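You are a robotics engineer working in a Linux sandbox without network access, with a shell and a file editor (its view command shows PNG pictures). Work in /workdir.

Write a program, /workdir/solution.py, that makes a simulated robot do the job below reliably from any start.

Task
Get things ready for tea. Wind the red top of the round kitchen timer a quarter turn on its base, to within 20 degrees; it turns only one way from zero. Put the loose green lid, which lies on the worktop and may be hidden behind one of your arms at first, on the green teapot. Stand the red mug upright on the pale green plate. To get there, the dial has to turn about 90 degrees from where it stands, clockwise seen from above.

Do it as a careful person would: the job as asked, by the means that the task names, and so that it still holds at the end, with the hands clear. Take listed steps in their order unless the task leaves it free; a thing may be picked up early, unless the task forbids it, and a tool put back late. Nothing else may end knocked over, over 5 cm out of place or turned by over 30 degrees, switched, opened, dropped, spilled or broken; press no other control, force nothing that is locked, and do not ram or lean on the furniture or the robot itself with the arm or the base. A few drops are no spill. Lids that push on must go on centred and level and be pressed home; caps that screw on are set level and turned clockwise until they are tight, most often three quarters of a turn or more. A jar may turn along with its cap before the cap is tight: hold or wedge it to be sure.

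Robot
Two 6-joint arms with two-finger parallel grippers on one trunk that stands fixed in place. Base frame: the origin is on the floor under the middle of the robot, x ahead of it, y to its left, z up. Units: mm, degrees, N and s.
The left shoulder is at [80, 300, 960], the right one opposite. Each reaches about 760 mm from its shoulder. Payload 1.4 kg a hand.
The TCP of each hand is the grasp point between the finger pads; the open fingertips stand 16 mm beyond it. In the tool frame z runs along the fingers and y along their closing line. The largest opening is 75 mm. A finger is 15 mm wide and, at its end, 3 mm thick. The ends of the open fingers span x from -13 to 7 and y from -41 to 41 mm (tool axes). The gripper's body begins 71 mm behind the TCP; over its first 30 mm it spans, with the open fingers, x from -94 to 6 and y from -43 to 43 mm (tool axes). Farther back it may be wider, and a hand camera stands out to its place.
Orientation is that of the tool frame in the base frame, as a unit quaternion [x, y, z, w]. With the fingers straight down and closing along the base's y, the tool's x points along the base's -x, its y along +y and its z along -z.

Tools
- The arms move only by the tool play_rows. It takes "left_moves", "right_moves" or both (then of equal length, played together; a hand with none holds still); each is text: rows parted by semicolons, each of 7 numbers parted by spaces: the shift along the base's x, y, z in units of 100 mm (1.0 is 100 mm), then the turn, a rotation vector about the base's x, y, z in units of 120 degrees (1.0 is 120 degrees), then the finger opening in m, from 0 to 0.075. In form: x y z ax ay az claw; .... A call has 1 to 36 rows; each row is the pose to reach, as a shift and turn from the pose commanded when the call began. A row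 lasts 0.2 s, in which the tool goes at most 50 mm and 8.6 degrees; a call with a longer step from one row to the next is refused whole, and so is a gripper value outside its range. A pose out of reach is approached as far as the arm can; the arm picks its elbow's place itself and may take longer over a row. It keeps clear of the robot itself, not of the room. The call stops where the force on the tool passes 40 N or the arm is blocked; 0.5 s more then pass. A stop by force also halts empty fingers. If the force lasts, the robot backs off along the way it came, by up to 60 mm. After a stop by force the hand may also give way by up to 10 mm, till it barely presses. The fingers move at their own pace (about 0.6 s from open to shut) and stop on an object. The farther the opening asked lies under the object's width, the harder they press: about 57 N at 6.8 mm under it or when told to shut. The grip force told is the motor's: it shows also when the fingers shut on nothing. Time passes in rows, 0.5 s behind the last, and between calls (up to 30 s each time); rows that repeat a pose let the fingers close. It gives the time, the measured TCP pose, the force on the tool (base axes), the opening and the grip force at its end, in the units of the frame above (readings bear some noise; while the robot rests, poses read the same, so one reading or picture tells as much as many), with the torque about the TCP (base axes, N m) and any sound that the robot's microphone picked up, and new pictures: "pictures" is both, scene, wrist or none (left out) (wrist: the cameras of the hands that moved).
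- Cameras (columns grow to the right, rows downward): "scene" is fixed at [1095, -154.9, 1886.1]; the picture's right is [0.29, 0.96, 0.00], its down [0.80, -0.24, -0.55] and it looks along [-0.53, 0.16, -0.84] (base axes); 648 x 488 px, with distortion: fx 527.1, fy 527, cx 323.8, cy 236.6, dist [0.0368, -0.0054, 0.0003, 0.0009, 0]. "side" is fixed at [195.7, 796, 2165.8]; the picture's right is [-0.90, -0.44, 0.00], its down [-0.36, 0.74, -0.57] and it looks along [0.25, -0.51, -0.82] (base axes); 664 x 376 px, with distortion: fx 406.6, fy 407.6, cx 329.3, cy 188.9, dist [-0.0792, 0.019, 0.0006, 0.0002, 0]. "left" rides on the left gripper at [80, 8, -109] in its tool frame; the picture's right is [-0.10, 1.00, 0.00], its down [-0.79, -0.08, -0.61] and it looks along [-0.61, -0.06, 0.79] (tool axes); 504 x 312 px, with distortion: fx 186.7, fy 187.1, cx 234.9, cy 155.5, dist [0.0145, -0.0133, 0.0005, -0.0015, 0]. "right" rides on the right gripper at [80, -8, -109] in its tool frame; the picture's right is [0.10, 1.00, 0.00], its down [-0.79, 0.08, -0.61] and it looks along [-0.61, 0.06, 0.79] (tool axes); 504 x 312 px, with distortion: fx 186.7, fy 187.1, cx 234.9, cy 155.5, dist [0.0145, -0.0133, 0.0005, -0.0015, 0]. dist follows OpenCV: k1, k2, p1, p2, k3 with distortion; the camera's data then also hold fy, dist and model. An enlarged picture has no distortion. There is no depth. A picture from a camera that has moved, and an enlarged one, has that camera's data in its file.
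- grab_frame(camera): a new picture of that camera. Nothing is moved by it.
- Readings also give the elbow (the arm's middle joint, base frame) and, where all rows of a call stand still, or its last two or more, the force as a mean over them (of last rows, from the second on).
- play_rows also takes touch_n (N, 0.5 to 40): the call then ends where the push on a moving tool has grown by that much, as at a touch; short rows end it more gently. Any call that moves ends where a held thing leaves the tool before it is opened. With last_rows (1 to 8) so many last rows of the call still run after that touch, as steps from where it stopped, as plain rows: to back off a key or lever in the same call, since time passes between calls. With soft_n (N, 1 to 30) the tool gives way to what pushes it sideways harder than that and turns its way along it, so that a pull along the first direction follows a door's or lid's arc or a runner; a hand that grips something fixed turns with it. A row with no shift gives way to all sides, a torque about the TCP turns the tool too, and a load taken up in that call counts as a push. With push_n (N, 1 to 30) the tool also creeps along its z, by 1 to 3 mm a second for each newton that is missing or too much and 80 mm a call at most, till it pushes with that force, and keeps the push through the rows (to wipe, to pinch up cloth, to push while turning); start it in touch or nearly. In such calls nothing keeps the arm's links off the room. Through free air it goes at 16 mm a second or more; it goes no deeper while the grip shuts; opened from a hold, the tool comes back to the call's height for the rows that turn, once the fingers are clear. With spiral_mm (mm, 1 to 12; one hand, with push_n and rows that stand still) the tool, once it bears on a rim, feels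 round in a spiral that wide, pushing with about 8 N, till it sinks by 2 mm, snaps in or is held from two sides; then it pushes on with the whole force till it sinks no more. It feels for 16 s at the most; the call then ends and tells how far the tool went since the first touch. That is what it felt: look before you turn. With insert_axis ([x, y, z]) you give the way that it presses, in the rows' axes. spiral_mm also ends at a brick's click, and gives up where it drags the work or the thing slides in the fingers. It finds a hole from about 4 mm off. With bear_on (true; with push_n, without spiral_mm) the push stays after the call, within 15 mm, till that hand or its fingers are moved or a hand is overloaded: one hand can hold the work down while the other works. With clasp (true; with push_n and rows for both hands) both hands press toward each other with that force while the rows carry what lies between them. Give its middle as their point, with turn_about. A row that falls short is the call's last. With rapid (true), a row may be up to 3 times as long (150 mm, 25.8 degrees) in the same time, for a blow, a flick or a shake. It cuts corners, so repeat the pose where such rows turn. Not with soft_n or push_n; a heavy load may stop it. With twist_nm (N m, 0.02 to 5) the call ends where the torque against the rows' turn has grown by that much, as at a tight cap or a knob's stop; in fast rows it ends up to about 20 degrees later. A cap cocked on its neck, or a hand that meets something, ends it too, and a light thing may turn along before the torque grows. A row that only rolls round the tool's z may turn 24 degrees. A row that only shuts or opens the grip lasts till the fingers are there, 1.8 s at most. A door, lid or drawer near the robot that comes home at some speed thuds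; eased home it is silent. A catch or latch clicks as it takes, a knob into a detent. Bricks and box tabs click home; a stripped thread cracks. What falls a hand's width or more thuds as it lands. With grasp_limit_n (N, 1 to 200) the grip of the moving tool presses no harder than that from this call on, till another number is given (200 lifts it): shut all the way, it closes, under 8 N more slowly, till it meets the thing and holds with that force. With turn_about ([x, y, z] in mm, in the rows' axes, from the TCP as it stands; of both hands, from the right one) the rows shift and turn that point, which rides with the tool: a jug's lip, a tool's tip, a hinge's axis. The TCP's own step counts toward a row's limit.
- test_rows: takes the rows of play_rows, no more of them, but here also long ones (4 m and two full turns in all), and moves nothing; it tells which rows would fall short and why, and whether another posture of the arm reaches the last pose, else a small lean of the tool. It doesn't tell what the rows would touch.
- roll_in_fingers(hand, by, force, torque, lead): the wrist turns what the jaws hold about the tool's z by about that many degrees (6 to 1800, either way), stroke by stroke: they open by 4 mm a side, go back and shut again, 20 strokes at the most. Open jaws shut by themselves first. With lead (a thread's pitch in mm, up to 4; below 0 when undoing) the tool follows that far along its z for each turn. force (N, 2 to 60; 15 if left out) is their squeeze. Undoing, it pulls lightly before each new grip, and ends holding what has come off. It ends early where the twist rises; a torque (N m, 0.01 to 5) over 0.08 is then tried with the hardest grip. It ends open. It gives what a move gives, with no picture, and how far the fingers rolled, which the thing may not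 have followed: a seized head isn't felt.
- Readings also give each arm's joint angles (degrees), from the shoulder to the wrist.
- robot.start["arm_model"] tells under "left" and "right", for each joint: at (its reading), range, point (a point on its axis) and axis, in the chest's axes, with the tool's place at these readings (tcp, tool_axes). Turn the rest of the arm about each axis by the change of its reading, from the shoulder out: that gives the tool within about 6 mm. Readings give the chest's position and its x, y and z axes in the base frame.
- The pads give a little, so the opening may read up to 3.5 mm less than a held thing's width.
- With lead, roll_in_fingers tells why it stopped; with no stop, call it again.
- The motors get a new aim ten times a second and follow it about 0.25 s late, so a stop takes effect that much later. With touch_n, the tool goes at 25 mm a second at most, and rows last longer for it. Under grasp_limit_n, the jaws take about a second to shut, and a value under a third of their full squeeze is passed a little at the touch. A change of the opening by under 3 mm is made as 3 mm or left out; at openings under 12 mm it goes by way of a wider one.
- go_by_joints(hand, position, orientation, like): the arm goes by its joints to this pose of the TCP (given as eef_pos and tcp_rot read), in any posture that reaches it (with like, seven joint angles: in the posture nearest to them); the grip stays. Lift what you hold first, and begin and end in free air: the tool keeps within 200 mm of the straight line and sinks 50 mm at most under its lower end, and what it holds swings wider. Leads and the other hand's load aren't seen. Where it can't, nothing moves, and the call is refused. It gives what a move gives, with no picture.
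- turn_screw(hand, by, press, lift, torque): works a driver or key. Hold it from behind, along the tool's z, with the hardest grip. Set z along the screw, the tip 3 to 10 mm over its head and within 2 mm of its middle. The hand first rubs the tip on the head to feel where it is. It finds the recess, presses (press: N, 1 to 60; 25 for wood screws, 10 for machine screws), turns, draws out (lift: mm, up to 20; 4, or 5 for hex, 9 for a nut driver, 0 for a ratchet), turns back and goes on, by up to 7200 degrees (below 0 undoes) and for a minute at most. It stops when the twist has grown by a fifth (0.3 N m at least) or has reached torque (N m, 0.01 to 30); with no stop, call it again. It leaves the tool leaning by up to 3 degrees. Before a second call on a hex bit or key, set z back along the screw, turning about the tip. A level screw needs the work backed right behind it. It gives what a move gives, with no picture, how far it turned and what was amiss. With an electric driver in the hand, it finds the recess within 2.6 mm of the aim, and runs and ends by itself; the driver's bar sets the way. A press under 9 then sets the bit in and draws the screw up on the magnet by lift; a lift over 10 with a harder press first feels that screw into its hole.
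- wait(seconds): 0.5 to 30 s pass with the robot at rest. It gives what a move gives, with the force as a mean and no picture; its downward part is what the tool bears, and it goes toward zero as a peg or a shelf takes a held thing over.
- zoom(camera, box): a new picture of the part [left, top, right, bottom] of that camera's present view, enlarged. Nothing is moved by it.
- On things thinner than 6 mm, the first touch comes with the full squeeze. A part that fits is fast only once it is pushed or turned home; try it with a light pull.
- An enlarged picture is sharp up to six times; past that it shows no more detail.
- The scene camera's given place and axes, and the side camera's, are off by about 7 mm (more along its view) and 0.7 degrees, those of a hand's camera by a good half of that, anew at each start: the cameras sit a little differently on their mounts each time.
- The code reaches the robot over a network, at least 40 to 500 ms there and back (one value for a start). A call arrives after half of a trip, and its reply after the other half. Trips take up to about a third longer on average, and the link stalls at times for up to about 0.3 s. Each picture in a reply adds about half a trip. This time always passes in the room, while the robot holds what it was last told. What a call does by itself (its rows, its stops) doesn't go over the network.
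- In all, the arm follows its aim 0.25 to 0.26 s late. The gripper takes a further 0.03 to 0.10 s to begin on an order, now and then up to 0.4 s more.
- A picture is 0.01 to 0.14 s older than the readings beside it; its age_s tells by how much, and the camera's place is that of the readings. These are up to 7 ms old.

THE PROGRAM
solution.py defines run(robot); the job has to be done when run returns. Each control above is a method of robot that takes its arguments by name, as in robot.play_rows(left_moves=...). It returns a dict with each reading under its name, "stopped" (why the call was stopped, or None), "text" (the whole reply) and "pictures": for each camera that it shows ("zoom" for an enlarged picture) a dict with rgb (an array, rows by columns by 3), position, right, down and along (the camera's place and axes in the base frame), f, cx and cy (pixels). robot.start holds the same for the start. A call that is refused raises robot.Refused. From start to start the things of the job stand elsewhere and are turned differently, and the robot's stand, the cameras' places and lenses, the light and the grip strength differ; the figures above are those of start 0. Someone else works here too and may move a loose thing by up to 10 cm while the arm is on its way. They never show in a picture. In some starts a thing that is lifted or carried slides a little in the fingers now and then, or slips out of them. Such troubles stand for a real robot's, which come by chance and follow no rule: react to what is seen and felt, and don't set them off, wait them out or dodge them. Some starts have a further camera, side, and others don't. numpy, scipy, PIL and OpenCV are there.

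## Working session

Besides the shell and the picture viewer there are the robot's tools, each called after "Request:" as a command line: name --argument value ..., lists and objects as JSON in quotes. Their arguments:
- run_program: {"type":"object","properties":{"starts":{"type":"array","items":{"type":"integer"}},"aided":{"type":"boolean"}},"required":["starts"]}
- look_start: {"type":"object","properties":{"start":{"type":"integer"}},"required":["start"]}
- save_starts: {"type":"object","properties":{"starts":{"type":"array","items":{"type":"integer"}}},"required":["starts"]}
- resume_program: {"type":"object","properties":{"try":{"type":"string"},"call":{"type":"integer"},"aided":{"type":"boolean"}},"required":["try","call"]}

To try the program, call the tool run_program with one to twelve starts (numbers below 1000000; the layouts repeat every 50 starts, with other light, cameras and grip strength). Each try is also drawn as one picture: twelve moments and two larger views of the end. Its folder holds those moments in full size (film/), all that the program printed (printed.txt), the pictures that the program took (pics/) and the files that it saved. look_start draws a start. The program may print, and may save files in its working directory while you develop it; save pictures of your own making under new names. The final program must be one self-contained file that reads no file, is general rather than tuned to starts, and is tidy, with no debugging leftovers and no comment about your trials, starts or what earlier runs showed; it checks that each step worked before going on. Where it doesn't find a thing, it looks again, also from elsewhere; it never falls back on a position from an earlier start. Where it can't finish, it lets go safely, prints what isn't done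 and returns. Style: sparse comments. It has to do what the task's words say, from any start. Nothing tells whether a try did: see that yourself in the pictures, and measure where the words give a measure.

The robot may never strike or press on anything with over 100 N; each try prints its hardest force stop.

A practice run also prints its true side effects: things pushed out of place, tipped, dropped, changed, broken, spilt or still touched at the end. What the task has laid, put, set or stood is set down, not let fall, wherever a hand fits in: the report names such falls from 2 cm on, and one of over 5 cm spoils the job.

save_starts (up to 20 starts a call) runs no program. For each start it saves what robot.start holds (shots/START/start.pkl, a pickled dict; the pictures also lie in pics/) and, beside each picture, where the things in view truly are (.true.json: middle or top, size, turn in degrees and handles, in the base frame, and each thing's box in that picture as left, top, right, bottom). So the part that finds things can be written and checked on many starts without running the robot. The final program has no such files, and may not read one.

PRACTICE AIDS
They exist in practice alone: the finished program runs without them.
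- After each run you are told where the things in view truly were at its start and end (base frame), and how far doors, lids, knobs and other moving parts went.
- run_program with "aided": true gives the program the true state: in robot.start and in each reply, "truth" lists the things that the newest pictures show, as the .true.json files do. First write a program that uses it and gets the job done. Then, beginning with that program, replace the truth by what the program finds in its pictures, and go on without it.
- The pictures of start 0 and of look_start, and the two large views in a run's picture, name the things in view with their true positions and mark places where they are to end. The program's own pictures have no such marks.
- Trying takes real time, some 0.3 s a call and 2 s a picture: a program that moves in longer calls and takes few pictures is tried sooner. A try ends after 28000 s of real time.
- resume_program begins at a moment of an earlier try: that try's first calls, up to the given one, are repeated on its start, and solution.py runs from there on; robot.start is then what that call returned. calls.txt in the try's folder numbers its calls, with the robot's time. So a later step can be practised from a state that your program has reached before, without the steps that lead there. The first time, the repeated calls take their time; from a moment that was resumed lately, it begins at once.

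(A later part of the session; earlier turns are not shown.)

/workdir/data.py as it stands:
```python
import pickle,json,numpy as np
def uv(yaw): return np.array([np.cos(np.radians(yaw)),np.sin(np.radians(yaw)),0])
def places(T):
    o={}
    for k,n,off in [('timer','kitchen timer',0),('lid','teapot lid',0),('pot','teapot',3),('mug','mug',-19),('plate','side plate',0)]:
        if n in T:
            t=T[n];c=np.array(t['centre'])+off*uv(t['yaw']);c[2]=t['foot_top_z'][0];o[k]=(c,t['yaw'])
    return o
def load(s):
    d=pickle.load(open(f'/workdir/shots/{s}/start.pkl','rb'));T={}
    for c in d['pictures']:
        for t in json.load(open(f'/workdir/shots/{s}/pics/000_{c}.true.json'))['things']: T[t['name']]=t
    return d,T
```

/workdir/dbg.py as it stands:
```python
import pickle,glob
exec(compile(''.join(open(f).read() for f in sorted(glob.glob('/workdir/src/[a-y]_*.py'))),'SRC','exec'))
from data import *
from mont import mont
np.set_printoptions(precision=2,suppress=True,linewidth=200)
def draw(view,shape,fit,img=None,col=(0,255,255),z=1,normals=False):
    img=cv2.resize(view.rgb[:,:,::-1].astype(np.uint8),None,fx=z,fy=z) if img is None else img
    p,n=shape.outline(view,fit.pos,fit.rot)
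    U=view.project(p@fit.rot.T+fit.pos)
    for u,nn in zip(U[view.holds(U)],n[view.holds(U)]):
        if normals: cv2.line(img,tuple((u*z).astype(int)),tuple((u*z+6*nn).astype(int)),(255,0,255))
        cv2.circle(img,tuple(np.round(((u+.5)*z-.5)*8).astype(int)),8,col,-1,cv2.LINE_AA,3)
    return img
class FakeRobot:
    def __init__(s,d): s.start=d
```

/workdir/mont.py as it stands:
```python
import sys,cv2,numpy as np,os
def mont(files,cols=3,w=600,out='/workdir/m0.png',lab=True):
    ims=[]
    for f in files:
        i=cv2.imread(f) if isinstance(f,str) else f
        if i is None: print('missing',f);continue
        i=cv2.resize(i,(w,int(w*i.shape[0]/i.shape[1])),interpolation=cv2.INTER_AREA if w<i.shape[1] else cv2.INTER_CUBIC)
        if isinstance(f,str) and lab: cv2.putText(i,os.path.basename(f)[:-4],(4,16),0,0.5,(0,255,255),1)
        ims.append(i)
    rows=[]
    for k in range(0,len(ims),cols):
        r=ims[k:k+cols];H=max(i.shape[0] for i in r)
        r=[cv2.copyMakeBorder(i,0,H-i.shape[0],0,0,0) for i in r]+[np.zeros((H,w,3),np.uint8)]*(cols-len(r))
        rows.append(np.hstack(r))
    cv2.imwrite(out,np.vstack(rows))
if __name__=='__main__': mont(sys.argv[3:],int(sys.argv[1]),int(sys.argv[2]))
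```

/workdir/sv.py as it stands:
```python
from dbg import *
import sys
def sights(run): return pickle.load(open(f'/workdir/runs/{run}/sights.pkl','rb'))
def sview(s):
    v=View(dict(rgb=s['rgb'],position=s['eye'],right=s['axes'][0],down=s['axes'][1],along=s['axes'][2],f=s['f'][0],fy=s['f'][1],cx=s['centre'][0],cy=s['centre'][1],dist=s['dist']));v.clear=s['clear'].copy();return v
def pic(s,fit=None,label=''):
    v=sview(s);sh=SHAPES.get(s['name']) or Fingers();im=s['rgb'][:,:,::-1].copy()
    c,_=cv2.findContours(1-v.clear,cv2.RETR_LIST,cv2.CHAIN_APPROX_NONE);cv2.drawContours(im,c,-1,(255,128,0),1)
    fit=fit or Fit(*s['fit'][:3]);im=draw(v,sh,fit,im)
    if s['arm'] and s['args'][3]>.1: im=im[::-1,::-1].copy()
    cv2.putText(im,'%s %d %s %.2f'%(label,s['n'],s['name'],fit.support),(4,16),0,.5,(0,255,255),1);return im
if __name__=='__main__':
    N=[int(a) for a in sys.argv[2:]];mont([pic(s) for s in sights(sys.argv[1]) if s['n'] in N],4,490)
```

View /workdir/m0.png

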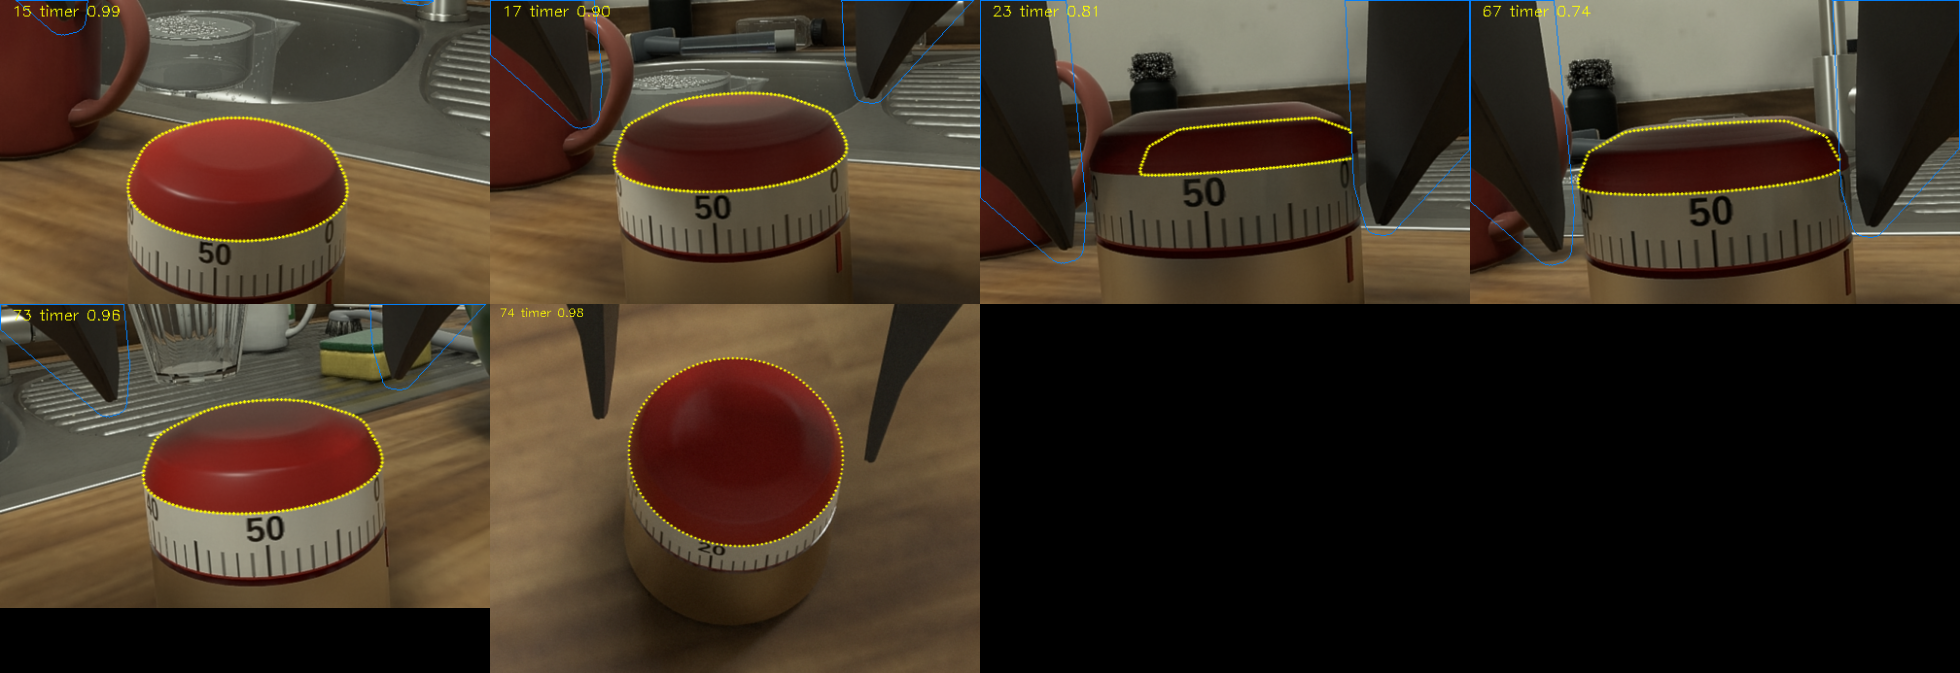

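```bash
cd /workdir && python sv.py 013_start0 122 124 130 135 138 142 144 146 147 170 171 174 175 178 179 186 187 190 191; cat lib1.py; cat exp5.py; cat runs/010_start0/printed.txt | cut -c1-200 | tail -30
```

```text
np.set_printoptions(precision=2,suppress=True,linewidth=200)
LAG=np.array([.17,.52,.45,.45,.3,.24]);KP=np.array([80,80,80,10,10,10.])
class H:
    def __init__(s,b,h):
        s.b=b;s.h=h;s.a=a=Arm(b.r.start['arm_model'][h],np.array(b.r.start['chest position']));u,_,v=np.linalg.svd(a.R);a.R=u@v
        s.C=list(b.pose(h));s.w=.075
    def q(s): return s.a.ik(*s.b.pose(s.h),np.array(s.b.s[s.h+'_joint angles'])[[0,1,3,4,5,6]])[0]
    def play(s,poses,**k):
        C=s.C
        rows=';'.join(' '.join(f'{v:.6f}' for v in [*((p-C[0])/100),*(np.degrees(Rot.from_matrix(R@C[1].T).as_rotvec())/120),s.w]) for p,R in poses)
        r=s.b.upd(s.b.r.play_rows(**{s.h+'_moves':rows},**k));C[:]=poses[-1]
        if r['stopped']: print(r['stopped']);C[:]=s.b.pose(s.h)
        for k in r:
            if 'reach' in k or 'sound' in k or 'heard' in k: print(k,r[k]);
        return r
    def line(s,p,R,n=None):
        C=s.C;d=Rot.from_matrix(R@C[1].T).as_rotvec()
        n=n or int(max(1,np.ceil(np.linalg.norm(p-C[0])/30),np.ceil(np.degrees(np.linalg.norm(d))/6)))
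        return [(C[0]+(p-C[0])*i/n,Rot.from_rotvec(d*i/n).as_matrix()@C[1]) for i in range(1,n+1)]
    def go(s,p,R,n=None,dither=False,**k):
        p=np.array(p,float);poses=s.line(p,R,n)
        if dither:
            qt=s.a.ik(p,R,s.q())[0];L=np.array([.2,.7,-.6,.55,.35,.35])
            poses+=[s.a.fk(qt+L*m*(-1)**j)[:2] for j,m in enumerate([1.8,1.55,1.3,1.05,.8,.55,0])]
        return s.play(poses,**k)
    def loaded(s,q,F,T=np.zeros(3)):
        p,R,P,A=s.a.fk(q)
        return q+np.degrees((np.cross(A,p-P)/1000@F+A@T)/KP)
def snap(b,cam,X,size,name):
    p=b.shot(cam,name+'_full');z=b.zoom(cam,X,size,name)
    b.log.append((name,z,{k:v for k,v in b.s.items() if k not in('pictures','arm_model')},dict(b.T)));pickle.dump(b.log,open('log.pkl','wb'))
def zbox(b,cam,box,name):
    z=b.r.zoom(camera=cam,box=box)['pictures']['zoom'];cv2.imwrite(name+'.png',z['rgb'][:,:,::-1])
    b.log.append((name,z,{k:v for k,v in b.s.items() if k not in('pictures','arm_model')},dict(b.T)));pickle.dump(b.log,open('log.pkl','wb'))
def uv(yaw): return np.array([np.cos(np.radians(yaw)),np.sin(np.radians(yaw)),0])
def run(robot):
    b=B(robot);h='left';L=H(b,h)
    L.go(L.C[0]+[-30,0,90],L.C[1]);L.go([400,300,1090],ori(0,50))
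    def rep(t):
        r=b.s;p,R=b.pose(h)
        print(t,b.T['dial']['now'],*[b.T['kitchen timer'][k] for k in ['centre','yaw','tilt']],'|',p,'pitch %.1f'%np.degrees(np.arccos(-R[2,2])),r['left_force'],r['left_torque'],r['left_finger_force'])
    for trial,(push,grip) in enumerate([(3,15),(6,15),(9,20),(6,50)]):
        c=np.array(b.T['dial']['centre']);y0=radial(h,c);yaw=y0+25;R=ori(yaw,50)
        c=c+[0,6,0]
        L.go(c+[0,0,40],R);L.go(c+[0,0,-3],R,5,dither=True)
        L.w=0;L.play([tuple(L.C)],grasp_limit_n=grip,pictures='scene');rep(f'shut {push} {grip}')
        p,R=b.pose(h);q=L.q()
        Q=[q]
        for i in range(1,21): Q.append(L.a.ik(p,Rot.from_euler('z',-2.5*i,degrees=True).as_matrix()@R,Q[-1])[0])
        Q=np.array(Q);S=np.clip(np.gradient(Q,axis=0)/.1,-1,1);F=np.array([0,0,-push])
        L.play([L.a.fk(L.loaded(q,F*i/6))[:2] for i in range(1,7)],pictures='scene');rep('pushed')
        wz(b,h,f'lz{trial}b')
        for k in range(4):
            L.play([L.a.fk(L.loaded(Q[i],F,np.array([0,0,-.05]))+LAG*S[i])[:2] for i in range(5*k+1,5*k+6)],pictures='scene');rep('turned')
        wz(b,h,f'lz{trial}c')
        L.play([L.a.fk(L.loaded(Q[-1],F*i/4))[:2] for i in range(3,-1,-1)],pictures='scene');rep('eased')
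        L.w=.075;L.play([tuple(L.C)]);L.go(L.C[0]+[0,0,45],L.C[1],pictures='scene');rep('let go')
turned 7.9 [575.0, 76.0, 917.0] -18.0 0 | [575.4  83.5 945.6] pitch 50.4 [4.0, -2.3, 3.3] [-0.07, 0.05, 0.09] 15.6
turned 17.5 [576.0, 75.0, 918.0] -21.0 1 | [576.1  82.1 946. ] pitch 50.8 [-2.4, 0.7, 1.8] [-0.12, -0.1, 0.09] 16.0
turned 30.2 [575.0, 75.0, 918.0] -21.0 2 | [576.3  83.  947. ] pitch 50.9 [-3.3, 2.6, 0.9] [-0.14, -0.04, 0.08] 15.9
turned 41.1 [575.0, 74.0, 919.0] -22.0 3 | [576.4  82.5 948.5] pitch 50.9 [-8.4, 1.3, 1.5] [-0.12, -0.03, 0.13] 15.5
eased 41.1 [575.0, 74.0, 919.0] -22.0 3 | [576.3  82.2 949.6] pitch 51.0 [-6.7, 1.9, 0.4] [-0.03, -0.11, 0.07] 16.4
let go 40.7 [575.0, 74.0, 917.0] -22.0 0 | [573.2  83.6 980.9] pitch 49.0 [-2.4, -0.1, -3.5] [0.0, -0.07, 0.04] 0.0
shut 6 15 40.0 [575.0, 75.0, 917.0] -22.0 0 | [575.7  80.9 944.3] pitch 50.0 [-1.1, 0.2, 0.0] [-0.03, -0.03, 0.0] 14.1
pushed 39.8 [574.0, 75.0, 917.0] -22.0 0 | [574.2  80.7 942.8] pitch 49.5 [-1.7, 2.3, 4.4] [-0.05, -0.08, -0.07] 14.0
turned 51.1 [575.0, 75.0, 917.0] -22.0 0 | [575.5  82.9 942.2] pitch 49.8 [3.2, -3.3, 6.5] [-0.09, -0.02, 0.1] 13.3
turned 61.9 [575.0, 75.0, 917.0] -24.0 0 | [576.5  82.9 942.3] pitch 49.6 [1.1, -0.6, 4.5] [-0.17, -0.05, 0.13] 13.1
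turned 73.8 [575.0, 74.0, 918.0] -24.0 1 | [576.8  82.7 943.1] pitch 49.8 [-4.5, 1.1, 4.1] [-0.21, -0.06, 0.14] 13.7
turned 85.2 [576.0, 74.0, 918.0] -25.0 2 | [577.2  82.1 944.4] pitch 50.5 [-3.8, 1.0, 4.5] [-0.13, -0.02, 0.12] 12.7
eased 85.6 [575.0, 74.0, 918.0] -25.0 2 | [577.6  82.3 946.6] pitch 50.7 [6.3, -2.3, 1.8] [-0.03, 0.14, 0.1] 13.1
let go 85.3 [575.0, 73.0, 917.0] -25.0 0 | [572.9  81.7 976.8] pitch 49.2 [7.0, -2.2, 0.0] [-0.05, -0.07, -0.02] 0.2
shut 9 20 84.6 [575.0, 73.0, 917.0] -26.0 0 | [576.1  79.6 947.6] pitch 50.4 [-3.6, 2.1, 0.5] [-0.05, -0.08, 0.0] 16.3
pushed 84.4 [575.0, 73.0, 917.0] -26.0 0 | [575.   80.7 945.6] pitch 50.2 [3.1, -2.0, 11.0] [0.03, 0.02, 0.01] 16.0
turned 96.4 [575.0, 73.0, 917.0] -26.0 0 | [575.7  81.6 944.8] pitch 50.1 [3.1, -1.8, 10.0] [-0.14, -0.08, 0.12] 16.5
turned 108.9 [575.0, 73.0, 917.0] -26.0 0 | [576.2  82.1 944.6] pitch 50.0 [0.0, -0.3, 8.9] [0.03, -0.06, 0.15] 16.8
turned 121.0 [575.0, 73.0, 917.0] -26.0 0 | [576.2  81.6 944.9] pitch 50.1 [-1.6, 1.0, 8.1] [-0.12, 0.01, 0.1] 16.7
turned 133.7 [575.0, 73.0, 917.0] -26.0 0 | [577.1  81.9 945.8] pitch 50.5 [-2.9, -0.4, 6.7] [-0.13, 0.02, 0.12] 15.8
eased 134.2 [574.0, 73.0, 917.0] -26.0 0 | [576.3  79.6 948.4] pitch 50.6 [-5.8, 2.6, -0.7] [-0.1, -0.11, -0.04] 16.2
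let go 133.9 [574.0, 73.0, 917.0] -26.0 0 | [575.8  80.3 980.6] pitch 49.5 [-0.4, 0.1, -2.0] [-0.03, -0.07, 0.08] 0.1
shut 6 50 133.2 [573.0, 74.0, 917.0] -26.0 0 | [573.4  80.  944.4] pitch 49.9 [-4.1, 2.3, 0.3] [-0.03, -0.1, 0.0] 45.2
pushed 133.0 [573.0, 74.0, 917.0] -26.0 0 | [572.4  80.5 942.8] pitch 49.8 [-2.2, 3.1, 3.6] [0.1, 0.01, -0.04] 45.2
turned 142.3 [574.0, 73.0, 917.0] -29.0 0 | [573.5  81.2 942.7] pitch 50.1 [0.0, 0.3, 3.4] [-0.17, 0.1, 0.11] 45.3
turned 151.5 [575.0, 72.0, 918.0] -31.0 1 | [574.7  80.6 943.2] pitch 50.0 [-0.2, 0.1, 5.6] [-0.17, 0.01, 0.09] 45.4
turned 164.4 [575.0, 72.0, 918.0] -32.0 2 | [575.3  81.3 944. ] pitch 50.3 [-1.9, 0.7, 5.0] [-0.18, 0.04, 0.15] 45.2
turned 175.6 [575.0, 71.0, 918.0] -33.0 3 | [575.6  80.3 945.7] pitch 50.5 [-3.7, 1.3, 4.8] [-0.18, 0.0, 0.15] 45.0
eased 175.4 [575.0, 71.0, 919.0] -33.0 3 | [575.7  78.8 947.2] pitch 50.9 [-3.1, 2.2, 0.3] [-0.15, -0.05, 0.04] 45.6
let go 175.0 [575.0, 70.0, 917.0] -33.0 0 | [572.7  80.8 976.8] pitch 49.0 [-2.3, 0.6, -1.7] [-0.03, -0.07, 0.05] 0.0
```

View /workdir/m0.png

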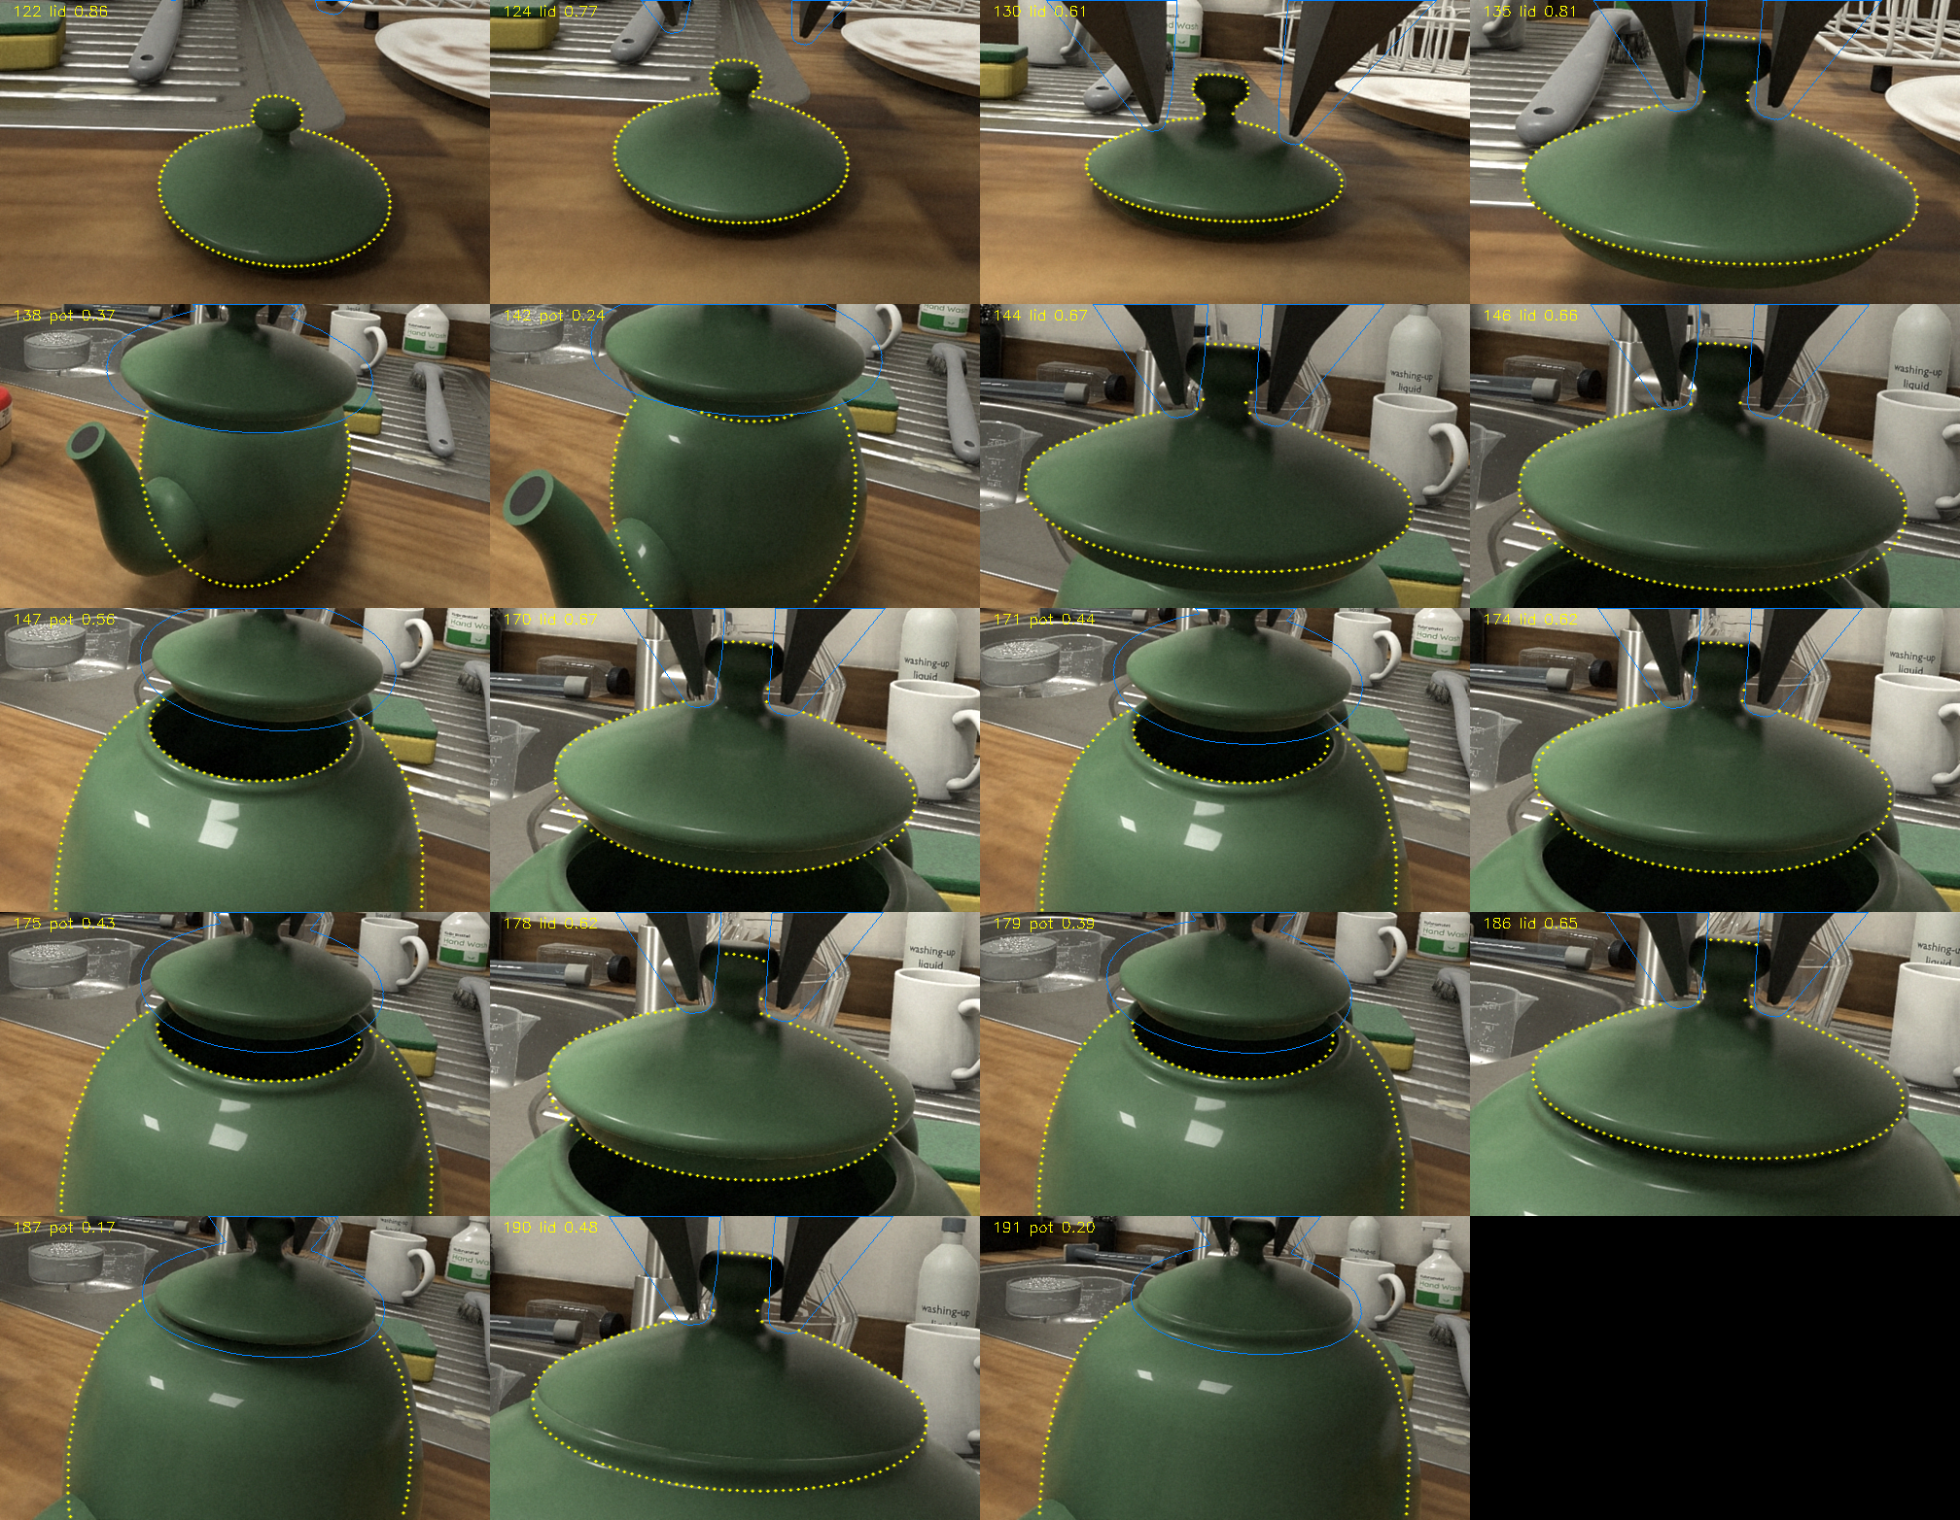

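```bash
cd /workdir && cat > t17.py <<'E'
from dbg import *
import sys
M=pickle.load(open(f'runs/{sys.argv[1]}/moves.pkl','rb'))
prev={}
for side,q0,path,aim,q,way,lag,load,free in M[int(sys.argv[2]):int(sys.argv[3])]:
    print(side[0],len(path),'want',(path[-1]-q0)[1:4],'did',(q-q0)[1:4],'daim',(aim-prev.get(side,aim))[1:4],'aim-q',(aim-q)[1:4],'way',way[1:4].round(1),'lag',lag[1:4],'q3 %.0f'%q[2]);prev[side]=aim
E
python t17.py 013_start0 2 45
```

```text
l 14 want [ 87.91 -77.83  19.72] did [ 88.22 -79.29  20.15] daim [0. 0. 0.] aim-q [ 0.31  1.08 -0.05] way [ 1. -1.  1.] lag [0.62 0.19 0.38] q3 34
l 4 want [ 9.26 -7.59 -2.19] did [11.06 -9.95 -0.61] daim [ 9.32 -7.86 -2.1 ] aim-q [-1.43  3.17 -1.54] way [ 1. -1.  1.] lag [0.62 0.19 0.38] q3 24
l 2 want [-2.14  4.96 -3.76] did [-3.58  6.8  -4.93] daim [-3.14  4.95 -4.29] aim-q [-0.98  1.32 -0.9 ] way [-1.  1. -1.] lag [0.31 0.19 0.19] q3 31
l 2 want [ 1.44 -1.83  1.16] did [ 0.72 -1.    0.77] daim [ 2.09 -2.26  1.58] aim-q [ 0.39  0.06 -0.09] way [ 1. -1.  1.] lag [0.53 0.44 0.31] q3 30
l 4 want [-2.3   9.11 -6.52] did [-2.6  10.31 -7.32] daim [-3.32  9.89 -7.06] aim-q [-0.33 -0.36  0.17] way [-1.  1. -1.] lag [0.44 0.19 0.19] q3 40
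l 2 want [-0.42  1.97 -1.66] did [-0.24  1.13 -0.97] daim [-0.42  2.   -1.67] aim-q [-0.52  0.51 -0.53] way [-1.  1. -1.] lag [0.44 0.19 0.19] q3 41
l 2 want [-0.18  0.84 -0.68] did [-0.01  0.67 -0.42] daim [-0.18  0.83 -0.67] aim-q [-0.68  0.67 -0.78] way [-1.  1. -1.] lag [0.44 0.19 0.19] q3 42
l 5 want [  8.85 -27.87  18.87] did [  7.04 -21.98  16.84] daim [  9.85 -28.49  19.55] aim-q [ 2.13 -5.84  1.92] way [ 1. -1.  1.] lag [0.98 0.76 0.76] q3 20
l 8 want [ -9.18   9.59 -10.75] did [-10.19   8.46 -11.58] daim [-11.5   12.68 -12.63] aim-q [ 0.82 -1.62  0.87] way [-1.  1. -1.] lag [0.68 0.76 0.51] q3 29
l 4 want [ 1.82 -1.55  9.1 ] did [ 2.71 -2.7   9.83] daim [ 2.79 -2.46  9.77] aim-q [ 0.9  -1.38  0.81] way [ 1. -1.  1.] lag [0.41 0.41 0.29] q3 26
l 4 want [ -0.65   9.95 -11.35] did [ -1.67  13.63 -12.44] daim [ -0.77  11.02 -12.06] aim-q [ 1.8  -3.99  1.19] way [ 1.  1. -1.] lag [0.41 0.19 0.19] q3 39
l 2 want [-0.14  0.42 -1.95] did [ 0.5  -3.08 -0.78] daim [-0.95  0.62 -2.02] aim-q [ 0.34 -0.29 -0.05] way [-0.8  1.  -1. ] lag [0.57 0.19 0.19] q3 36
l 3 want [-0.65  3.51 -1.18] did [-0.19  2.34 -0.71] daim [-0.83  3.55 -1.19] aim-q [-0.29  0.93 -0.53] way [-1.  1. -1.] lag [0.57 0.19 0.19] q3 39
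l 4 want [-1.99  8.11 -5.88] did [-1.59  8.17 -5.65] daim [-2.04  7.98 -5.82] aim-q [-0.74  0.74 -0.69] way [-1.  1. -1.] lag [0.57 0.19 0.19] q3 47
l 2 want [-0.79  2.47 -2.37] did [-0.89  2.99 -2.67] daim [-0.78  2.44 -2.34] aim-q [-0.63  0.19 -0.36] way [-1.  1. -1.] lag [0.57 0.19 0.19] q3 50
l 5 want [  5.12 -19.94  14.82] did [  4.91 -19.94  14.59] daim [  6.28 -20.32  15.27] aim-q [ 0.74 -0.19  0.31] way [ 1. -1.  1.] lag [0.63 0.19 0.26] q3 30
l 8 want [-4.76  3.23 -5.29] did [-4.71  3.11 -5.04] daim [-6.05  3.61 -5.82] aim-q [-0.6   0.31 -0.48] way [-1.  1. -1.] lag [0.65 0.22 0.33] q3 33
l 5 want [ 2.77 -6.84 12.7 ] did [ 2.47 -5.45 11.76] daim [ 4.05 -7.32 13.42] aim-q [ 0.98 -1.56  1.18] way [ 1. -1.  1.] lag [0.74 0.64 0.62] q3 28
l 4 want [ 0.9   7.42 -9.93] did [  0.7    8.27 -10.14] daim [  0.84   8.91 -11.29] aim-q [ 1.12 -0.92  0.04] way [ 1.  1. -1.] lag [0.74 0.39 0.55] q3 36
l 2 want [-1.18  3.73 -3.17] did [-1.82  4.39 -3.6 ] daim [-2.69  3.85 -3.22] aim-q [ 0.26 -1.47  0.42] way [-1.  1. -1.] lag [0.54 0.39 0.55] q3 40
l 4 want [-0.93  6.38 -5.02] did [-0.66  4.83 -4.16] daim [-1.05  6.65 -5.17] aim-q [-0.13  0.35 -0.59] way [-1.  1. -1.] lag [0.54 0.39 0.55] q3 45
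l 3 want [-0.67  4.08 -3.01] did [-0.45  4.48 -3.4 ] daim [-0.71  4.08 -3.  ] aim-q [-0.39 -0.05 -0.19] way [-1.  1. -1.] lag [0.54 0.39 0.55] q3 50
l 2 want [-0.22 -0.39  0.39] did [ 0.1  -1.21  1.47] daim [-0.22 -1.17  1.49] aim-q [-0.71 -0.   -0.17] way [-1. -1.  1.] lag [0.54 0.19 0.23] q3 48
l 5 want [  6.43 -22.55  16.12] did [  4.31 -18.71  13.77] daim [  7.59 -22.63  16.3 ] aim-q [ 2.56 -3.92  2.36] way [ 1. -1.  1.] lag [1.18 0.19 0.23] q3 30
l 7 want [-3.83  1.42 -2.23] did [-3.65 -1.25 -0.99] daim [-6.45  2.52 -3.09] aim-q [-0.24 -0.16  0.26] way [-1.  1. -1.] lag [1.23 0.76 0.6 ] q3 28
l 4 want [ 3.09 -4.7   9.21] did [1.83 0.16 6.82] daim [ 5.3  -5.99 10.19] aim-q [ 3.23 -6.31  3.63] way [ 1. -1.  1.] lag [1.24 0.76 0.76] q3 29
l 4 want [ 0.4   6.7  -9.85] did [ 2.31  3.25 -8.24] daim [ -0.03   9.43 -12.  ] aim-q [ 0.89 -0.13 -0.13] way [ 1.  1. -1.] lag [1.24 0.76 0.76] q3 32
l 2 want [-3.13  7.67 -4.85] did [-4.08  9.76 -5.52] daim [-5.55  7.82 -4.96] aim-q [-0.58 -2.07  0.43] way [-1.  1. -1.] lag [0.96 0.76 0.76] q3 42
l 2 want [ 0.95 -2.09  0.67] did [ 1.25 -4.39  1.77] daim [ 2.84 -3.47  2.13] aim-q [ 1.   -1.15  0.79] way [ 1. -1.  1.] lag [0.86 0.19 0.43] q3 37
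l 2 want [-0.3   2.29 -1.1 ] did [-0.41  1.58 -1.01] daim [-2.04  2.73 -1.98] aim-q [-0.63 -0.01 -0.19] way [-1.  1. -1.] lag [0.83 0.4  0.46] q3 39
l 2 want [ 0.1   0.71 -0.09] did [ 0.25 -0.03 -0.04] daim [ 1.19  0.72 -0.1 ] aim-q [ 0.31  0.74 -0.24] way [ 0.3  1.  -1. ] lag [0.83 0.4  0.46] q3 39
l 4 want [-1.72  7.78 -5.51] did [-1.54  7.52 -4.8 ] daim [-2.82  7.72 -5.55] aim-q [-0.97  0.93 -0.99] way [-1.  1. -1.] lag [0.83 0.4  0.46] q3 46
l 2 want [-0.59  2.81 -2.87] did [-0.48  2.89 -2.88] daim [-0.58  2.78 -2.83] aim-q [-1.07  0.82 -0.94] way [-1.  1. -1.] lag [0.83 0.4  0.46] q3 49
l 32 want [-12.26  23.27 -24.06] did [-12.09  23.54 -24.67] daim [-11.9   23.69 -23.94] aim-q [-0.17 -0.54  0.91] way [-0.1 -1.   1. ] lag [0.83 0.4  0.46] q3 74
l 4 want [-0.32 -7.66  7.98] did [-0.56 -7.43  7.96] daim [-0.82 -7.39  7.42] aim-q [-0.38 -0.53  0.35] way [-0.7 -1.   1. ] lag [0.83 0.4  0.46] q3 67
l 16 want [ 18.71 -45.7   42.55] did [ 20.05 -48.32  42.99] daim [ 19.97 -45.62  41.71] aim-q [-0.46  2.18 -0.93] way [ 1. -1. -1.] lag [0.43 0.4  0.59] q3 19
l 4 want [ -1.35  12.45 -11.92] did [ -1.76  15.48 -13.01] daim [ -1.11  12.57 -11.83] aim-q [ 0.19 -0.74  0.26] way [ 1.  1. -1.] lag [0.43 0.19 0.59] q3 34
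l 5 want [  4.33 -19.63  15.31] did [  2.04 -14.75  13.35] daim [  4.21 -19.65  16.16] aim-q [ 2.36 -5.64  3.07] way [ 0.5 -1.   1. ] lag [0.43 0.76 0.76] q3 19
l 6 want [ -4.33   7.88 -10.43] did [-1.73  3.37 -8.39] daim [ -5.47  10.52 -12.48] aim-q [-1.38  1.51 -1.01] way [-1.  1. -1.] lag [1.21 0.76 0.76] q3 23
l 6 want [-6.78 13.48  0.47] did [-6.98 17.54 -1.47] daim [-4.3  13.27  0.54] aim-q [ 1.29 -2.76  1.  ] way [ 1.  1. -1.] lag [1.24 0.76 0.76] q3 40
l 4 want [ 5.81 -6.53 -3.54] did [  6.81 -12.84  -0.7 ] daim [ 5.8  -7.52 -3.81] aim-q [ 0.28  2.56 -2.11] way [ 1. -1. -1.] lag [1.24 0.19 0.76] q3 27
l 3 want [-1.4   8.84 -5.09] did [-4.23 14.28 -8.27] daim [-3.69  8.67 -4.82] aim-q [ 0.81 -3.05  1.34] way [-1.  1. -1.] lag [0.39 0.19 0.76] q3 42
l 4 want [ 0.81  2.47 -2.71] did [ 1.81 -0.71 -1.11] daim [ 1.51  2.68 -2.85] aim-q [ 0.52  0.34 -0.4 ] way [ 1.  1. -1.] lag [0.31 0.19 0.76] q3 41
```

```bash
cd /workdir && ls && cat build.sh && wc -l src/* && cat src/a_head.py src/b_shapes.py
```

```text
__pycache__
ana3.py
build.sh
data.py
dbg.py
dev_shim.py
exp1.py
exp2.py
exp3.py
exp4.py
exp5.py
exp6.py
exp7.py
fits.pkl
fits_fingers.pkl
fits_lid.pkl
fits_mug.pkl
fits_plate.pkl
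fits_pot.pkl
fits_timer.pkl
kin.py
kin0.py
lib0.py
lib1.py
m0.png
m1.png
m2.png
m3.png
m4.png
mont.py
old
pics
prof.py
runs
shots
solution.py
src
start0
sv.py
t1.py
t10.py
t11.py
t12.py
t13.py
t14.py
t15.py
t16.py
t17.py
t2.py
t3.py
t4.py
t5.py
t6.py
t7.py
t8.py
t9.py
cd /workdir; if [ "$1" = final ]; then cat src/[a-f]_*.py > solution.py; else cat src/[a-f]_*.py dev_shim.py > solution.py; fi; python -m py_compile solution.py
   74 src/a_head.py
   84 src/b_shapes.py
  291 src/c_vision.py
  192 src/d_arm.py
  191 src/e_plan.py
  343 src/f_job.py
 1175 total
"""Get things ready for tea: wind the timer, put the lid on the teapot, stand the mug on the plate.

The fixed cameras find the things. Each hand then measures them against its own fingertips by
fitting their outlines, since the arms' readings are off by some millimetres and degrees.
Units are mm, degrees and N. A thing's place is the middle of its underside.
"""
import itertools
from collections import namedtuple

import cv2
import numpy as np
from numpy.lib.stride_tricks import sliding_window_view
from scipy.ndimage import gaussian_filter1d, maximum_filter1d
from scipy.spatial.transform import Rotation

UP = np.array([0.0, 0.0, 1.0])
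UPRIGHT = np.eye(3)
WORKTOP = 900.0


class Trouble(Exception):
    """A step went wrong: the hands withdraw and it is tried afresh."""


class Moved(Trouble):
    """A thing has been seen in a new place: the step is planned again."""


def unit(v):
    return v / np.linalg.norm(v, axis=-1, keepdims=True)


def heading(deg):
    a = np.radians(deg)
    return np.stack([np.cos(a), np.sin(a), np.zeros_like(a)], -1)


def bearing(v):
    return np.degrees(np.arctan2(v[..., 1], v[..., 0]))


def wrap(deg):
    return (deg + 180.0) % 360.0 - 180.0


def turn(rotvec_deg):
    return Rotation.from_rotvec(np.radians(rotvec_deg)).as_matrix()


def turn_of(matrix):
    return np.degrees(Rotation.from_matrix(matrix).as_rotvec())


def tilt_of(rot):
    return np.degrees(np.arccos(np.clip(rot[2, 2], -1, 1)))


def flat(v):
    return np.linalg.norm(np.asarray(v)[..., :2], axis=-1)


def ramp(x, lo, hi):
    return np.clip((x - lo) / (hi - lo), 0.0, 1.0)


def ease(steps):
    """Shares of a way of so many full steps, with shorter ones at both ends."""
    count = int(np.ceil(steps + 1.5))
    speed = np.minimum(np.minimum(np.arange(count) + 1.0, (count - np.arange(count)) * 0.8 - 0.3), 2.0)
    return (np.cumsum(speed) / speed.sum())[:, None]


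def ring(r, z, n=72):
    return r * heading(np.arange(n) * 360.0 / n) + z * UP


def along_path(points, px, step):
    """Evenly spaced points along a path in the picture, and the normals to its right."""
    edge = np.diff(px, axis=0)
    length = np.r_[0, np.cumsum(np.linalg.norm(edge, axis=1) + 1e-9)]
    at = np.arange(min(step, length[-1]) / 2, length[-1], step)
    k = np.searchsorted(length, at) - 1
    share = ((at - length[k]) / (length[k + 1] - length[k]))[:, None]
    return points[k] + share * (points[k + 1] - points[k]), unit(edge[k] + 1e-9)[:, ::-1] * [1, -1]


class Shape:
    """A round thing. Its convex parts, its mouth and its handle's line are given as (radius, height).

    enough is the share of its outline that a picture has to bear out.
    """

    def __init__(self, colour, enough, profiles, mouth=None, handle=()):
        self.colour, self.enough, self.mouth, self.handle = colour, enough, mouth, np.array(handle, float)
        self.parts = [np.vstack([ring(r, z) for r, z in profile]) for profile in profiles]
        self.points = np.vstack(self.parts)
        self.radius, self.top = flat(self.points).max(), self.points[:, 2].max()
        self.middle = UP * (self.points[:, 2].min() + self.top) / 2

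    def outline(self, view, pos, rot, count=140):
        """Points of the thing that lie on its edges, and the outward directions in the picture."""
        def project(points):
            return view.project(points @ rot.T + pos)

        hulls = []
        for part in self.parts:
            order = cv2.convexHull(project(part).astype(np.float32), returnPoints=False)[:, 0]
            hulls.append(part[np.r_[order, order[0]]])
        shadows = [project(hull).astype(np.float32) for hull in hulls]
        step = np.clip(sum(cv2.arcLength(px, True) for px in shadows), 0.5 * count, 1100) / count
        found = []
        for hull, px in zip(hulls, shadows):
            points, normals = along_path(hull, px.astype(float), step)
            keep = np.ones(len(points), bool)
            for other in shadows:
                if other is not px:
                    keep &= [cv2.pointPolygonTest(other, tuple(u), True) < -view.scale(pos) for u in project(points)]
            found.append((points[keep], normals[keep]))
        eye = rot.T @ (view.eye - pos)
        if self.mouth and eye[2] > self.mouth[1] + 0.12 * flat(eye):
            r, z = self.mouth
            reach = 180 if self.colour == "green" else 78
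            rim = r * heading(bearing(eye) + np.linspace(-reach, reach, 60)) + z * UP
            found.append(along_path(rim, project(rim), step))
        return np.vstack([p for p, _ in found]), np.vstack([n for _, n in found])

    def in_mouth(self, eye, points):
        if not self.mouth:
            return np.zeros(len(points), bool)
        share = (self.mouth[1] - eye[2]) / (points[:, 2] - eye[2] + 1e-9)
        return (share > 0) & (flat(eye + share[:, None] * (points - eye)) < self.mouth[0])


class Fingers:
    """The open fingers' edges as the hand's camera sees them, in the tool frame."""
    colour, radius, middle, mouth, in_mouth = "dark", 20.0, np.zeros(3), None, Shape.in_mouth
    edge = np.array([(-30.7, 37.5, -21.5), (-5.1, 37.5, 13.7), (7.1, 37.5, 13.7), (7.7, 40, 13.7), (7.4, 45.1, -12.7),
                     (7.4, 53.3, -32.1)])

    def outline(self, view, pos, rot, count=140):
        paths = [self.edge, self.edge[::-1] * [1, -1, 1]]
        step = 200.0 * view.scale(pos) / count
        found = [along_path(path, view.project(path @ rot.T + pos), step) for path in paths]
        return np.vstack([p for p, _ in found]), np.vstack([n for _, n in found])


SHAPES = {
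    "pot": Shape("green", 0.4, [[(46, 0), (53.4, 8), (63.3, 27), (69.4, 50), (70, 65), (68.6, 82), (63.4, 98),
                                 (56.3, 108), (44, 115)], [(43, 115), (43, 118), (41, 119)]], (40, 117.2),
                 [(76, 94), (90, 96), (108, 88), (118, 68), (110, 50), (92, 34), (76, 25),
                  (-80, 45), (-95, 55), (-102, 65), (-107, 75), (-112, 85), (-117, 95), (-124, 108)]),
    "mug": Shape("red", 0.5, [[(33.1, 0), (37.5, 3.3), (39.1, 93.4), (36.9, 95)]], (37.7, 95.2),
                 [(46, 77), (55, 80), (66, 72), (71, 64), (72, 56), (71, 47), (68, 38), (56, 22), (46, 16)]),
    "plate": Shape("pale", 0.5, [[(99, 20), (100, 19)]]),
    "lid": Shape("green", 0.55, [[(43, 9.5), (43, 10.5), (41.3, 11.4), (33.7, 15.5), (22.3, 20.4), (8, 22.7)],
                                 [(5.1, 22), (4.8, 31)], [(5.2, 30.3), (8.8, 33.4), (9.6, 36.2), (8.2, 40), (5.1, 40)]]),
    "timer": Shape("red", 0.7, [[(30.85, 50.4), (30.6, 52), (27.9, 57.6), (23.5, 59.5), (19.5, 61.5)]]),
}
```

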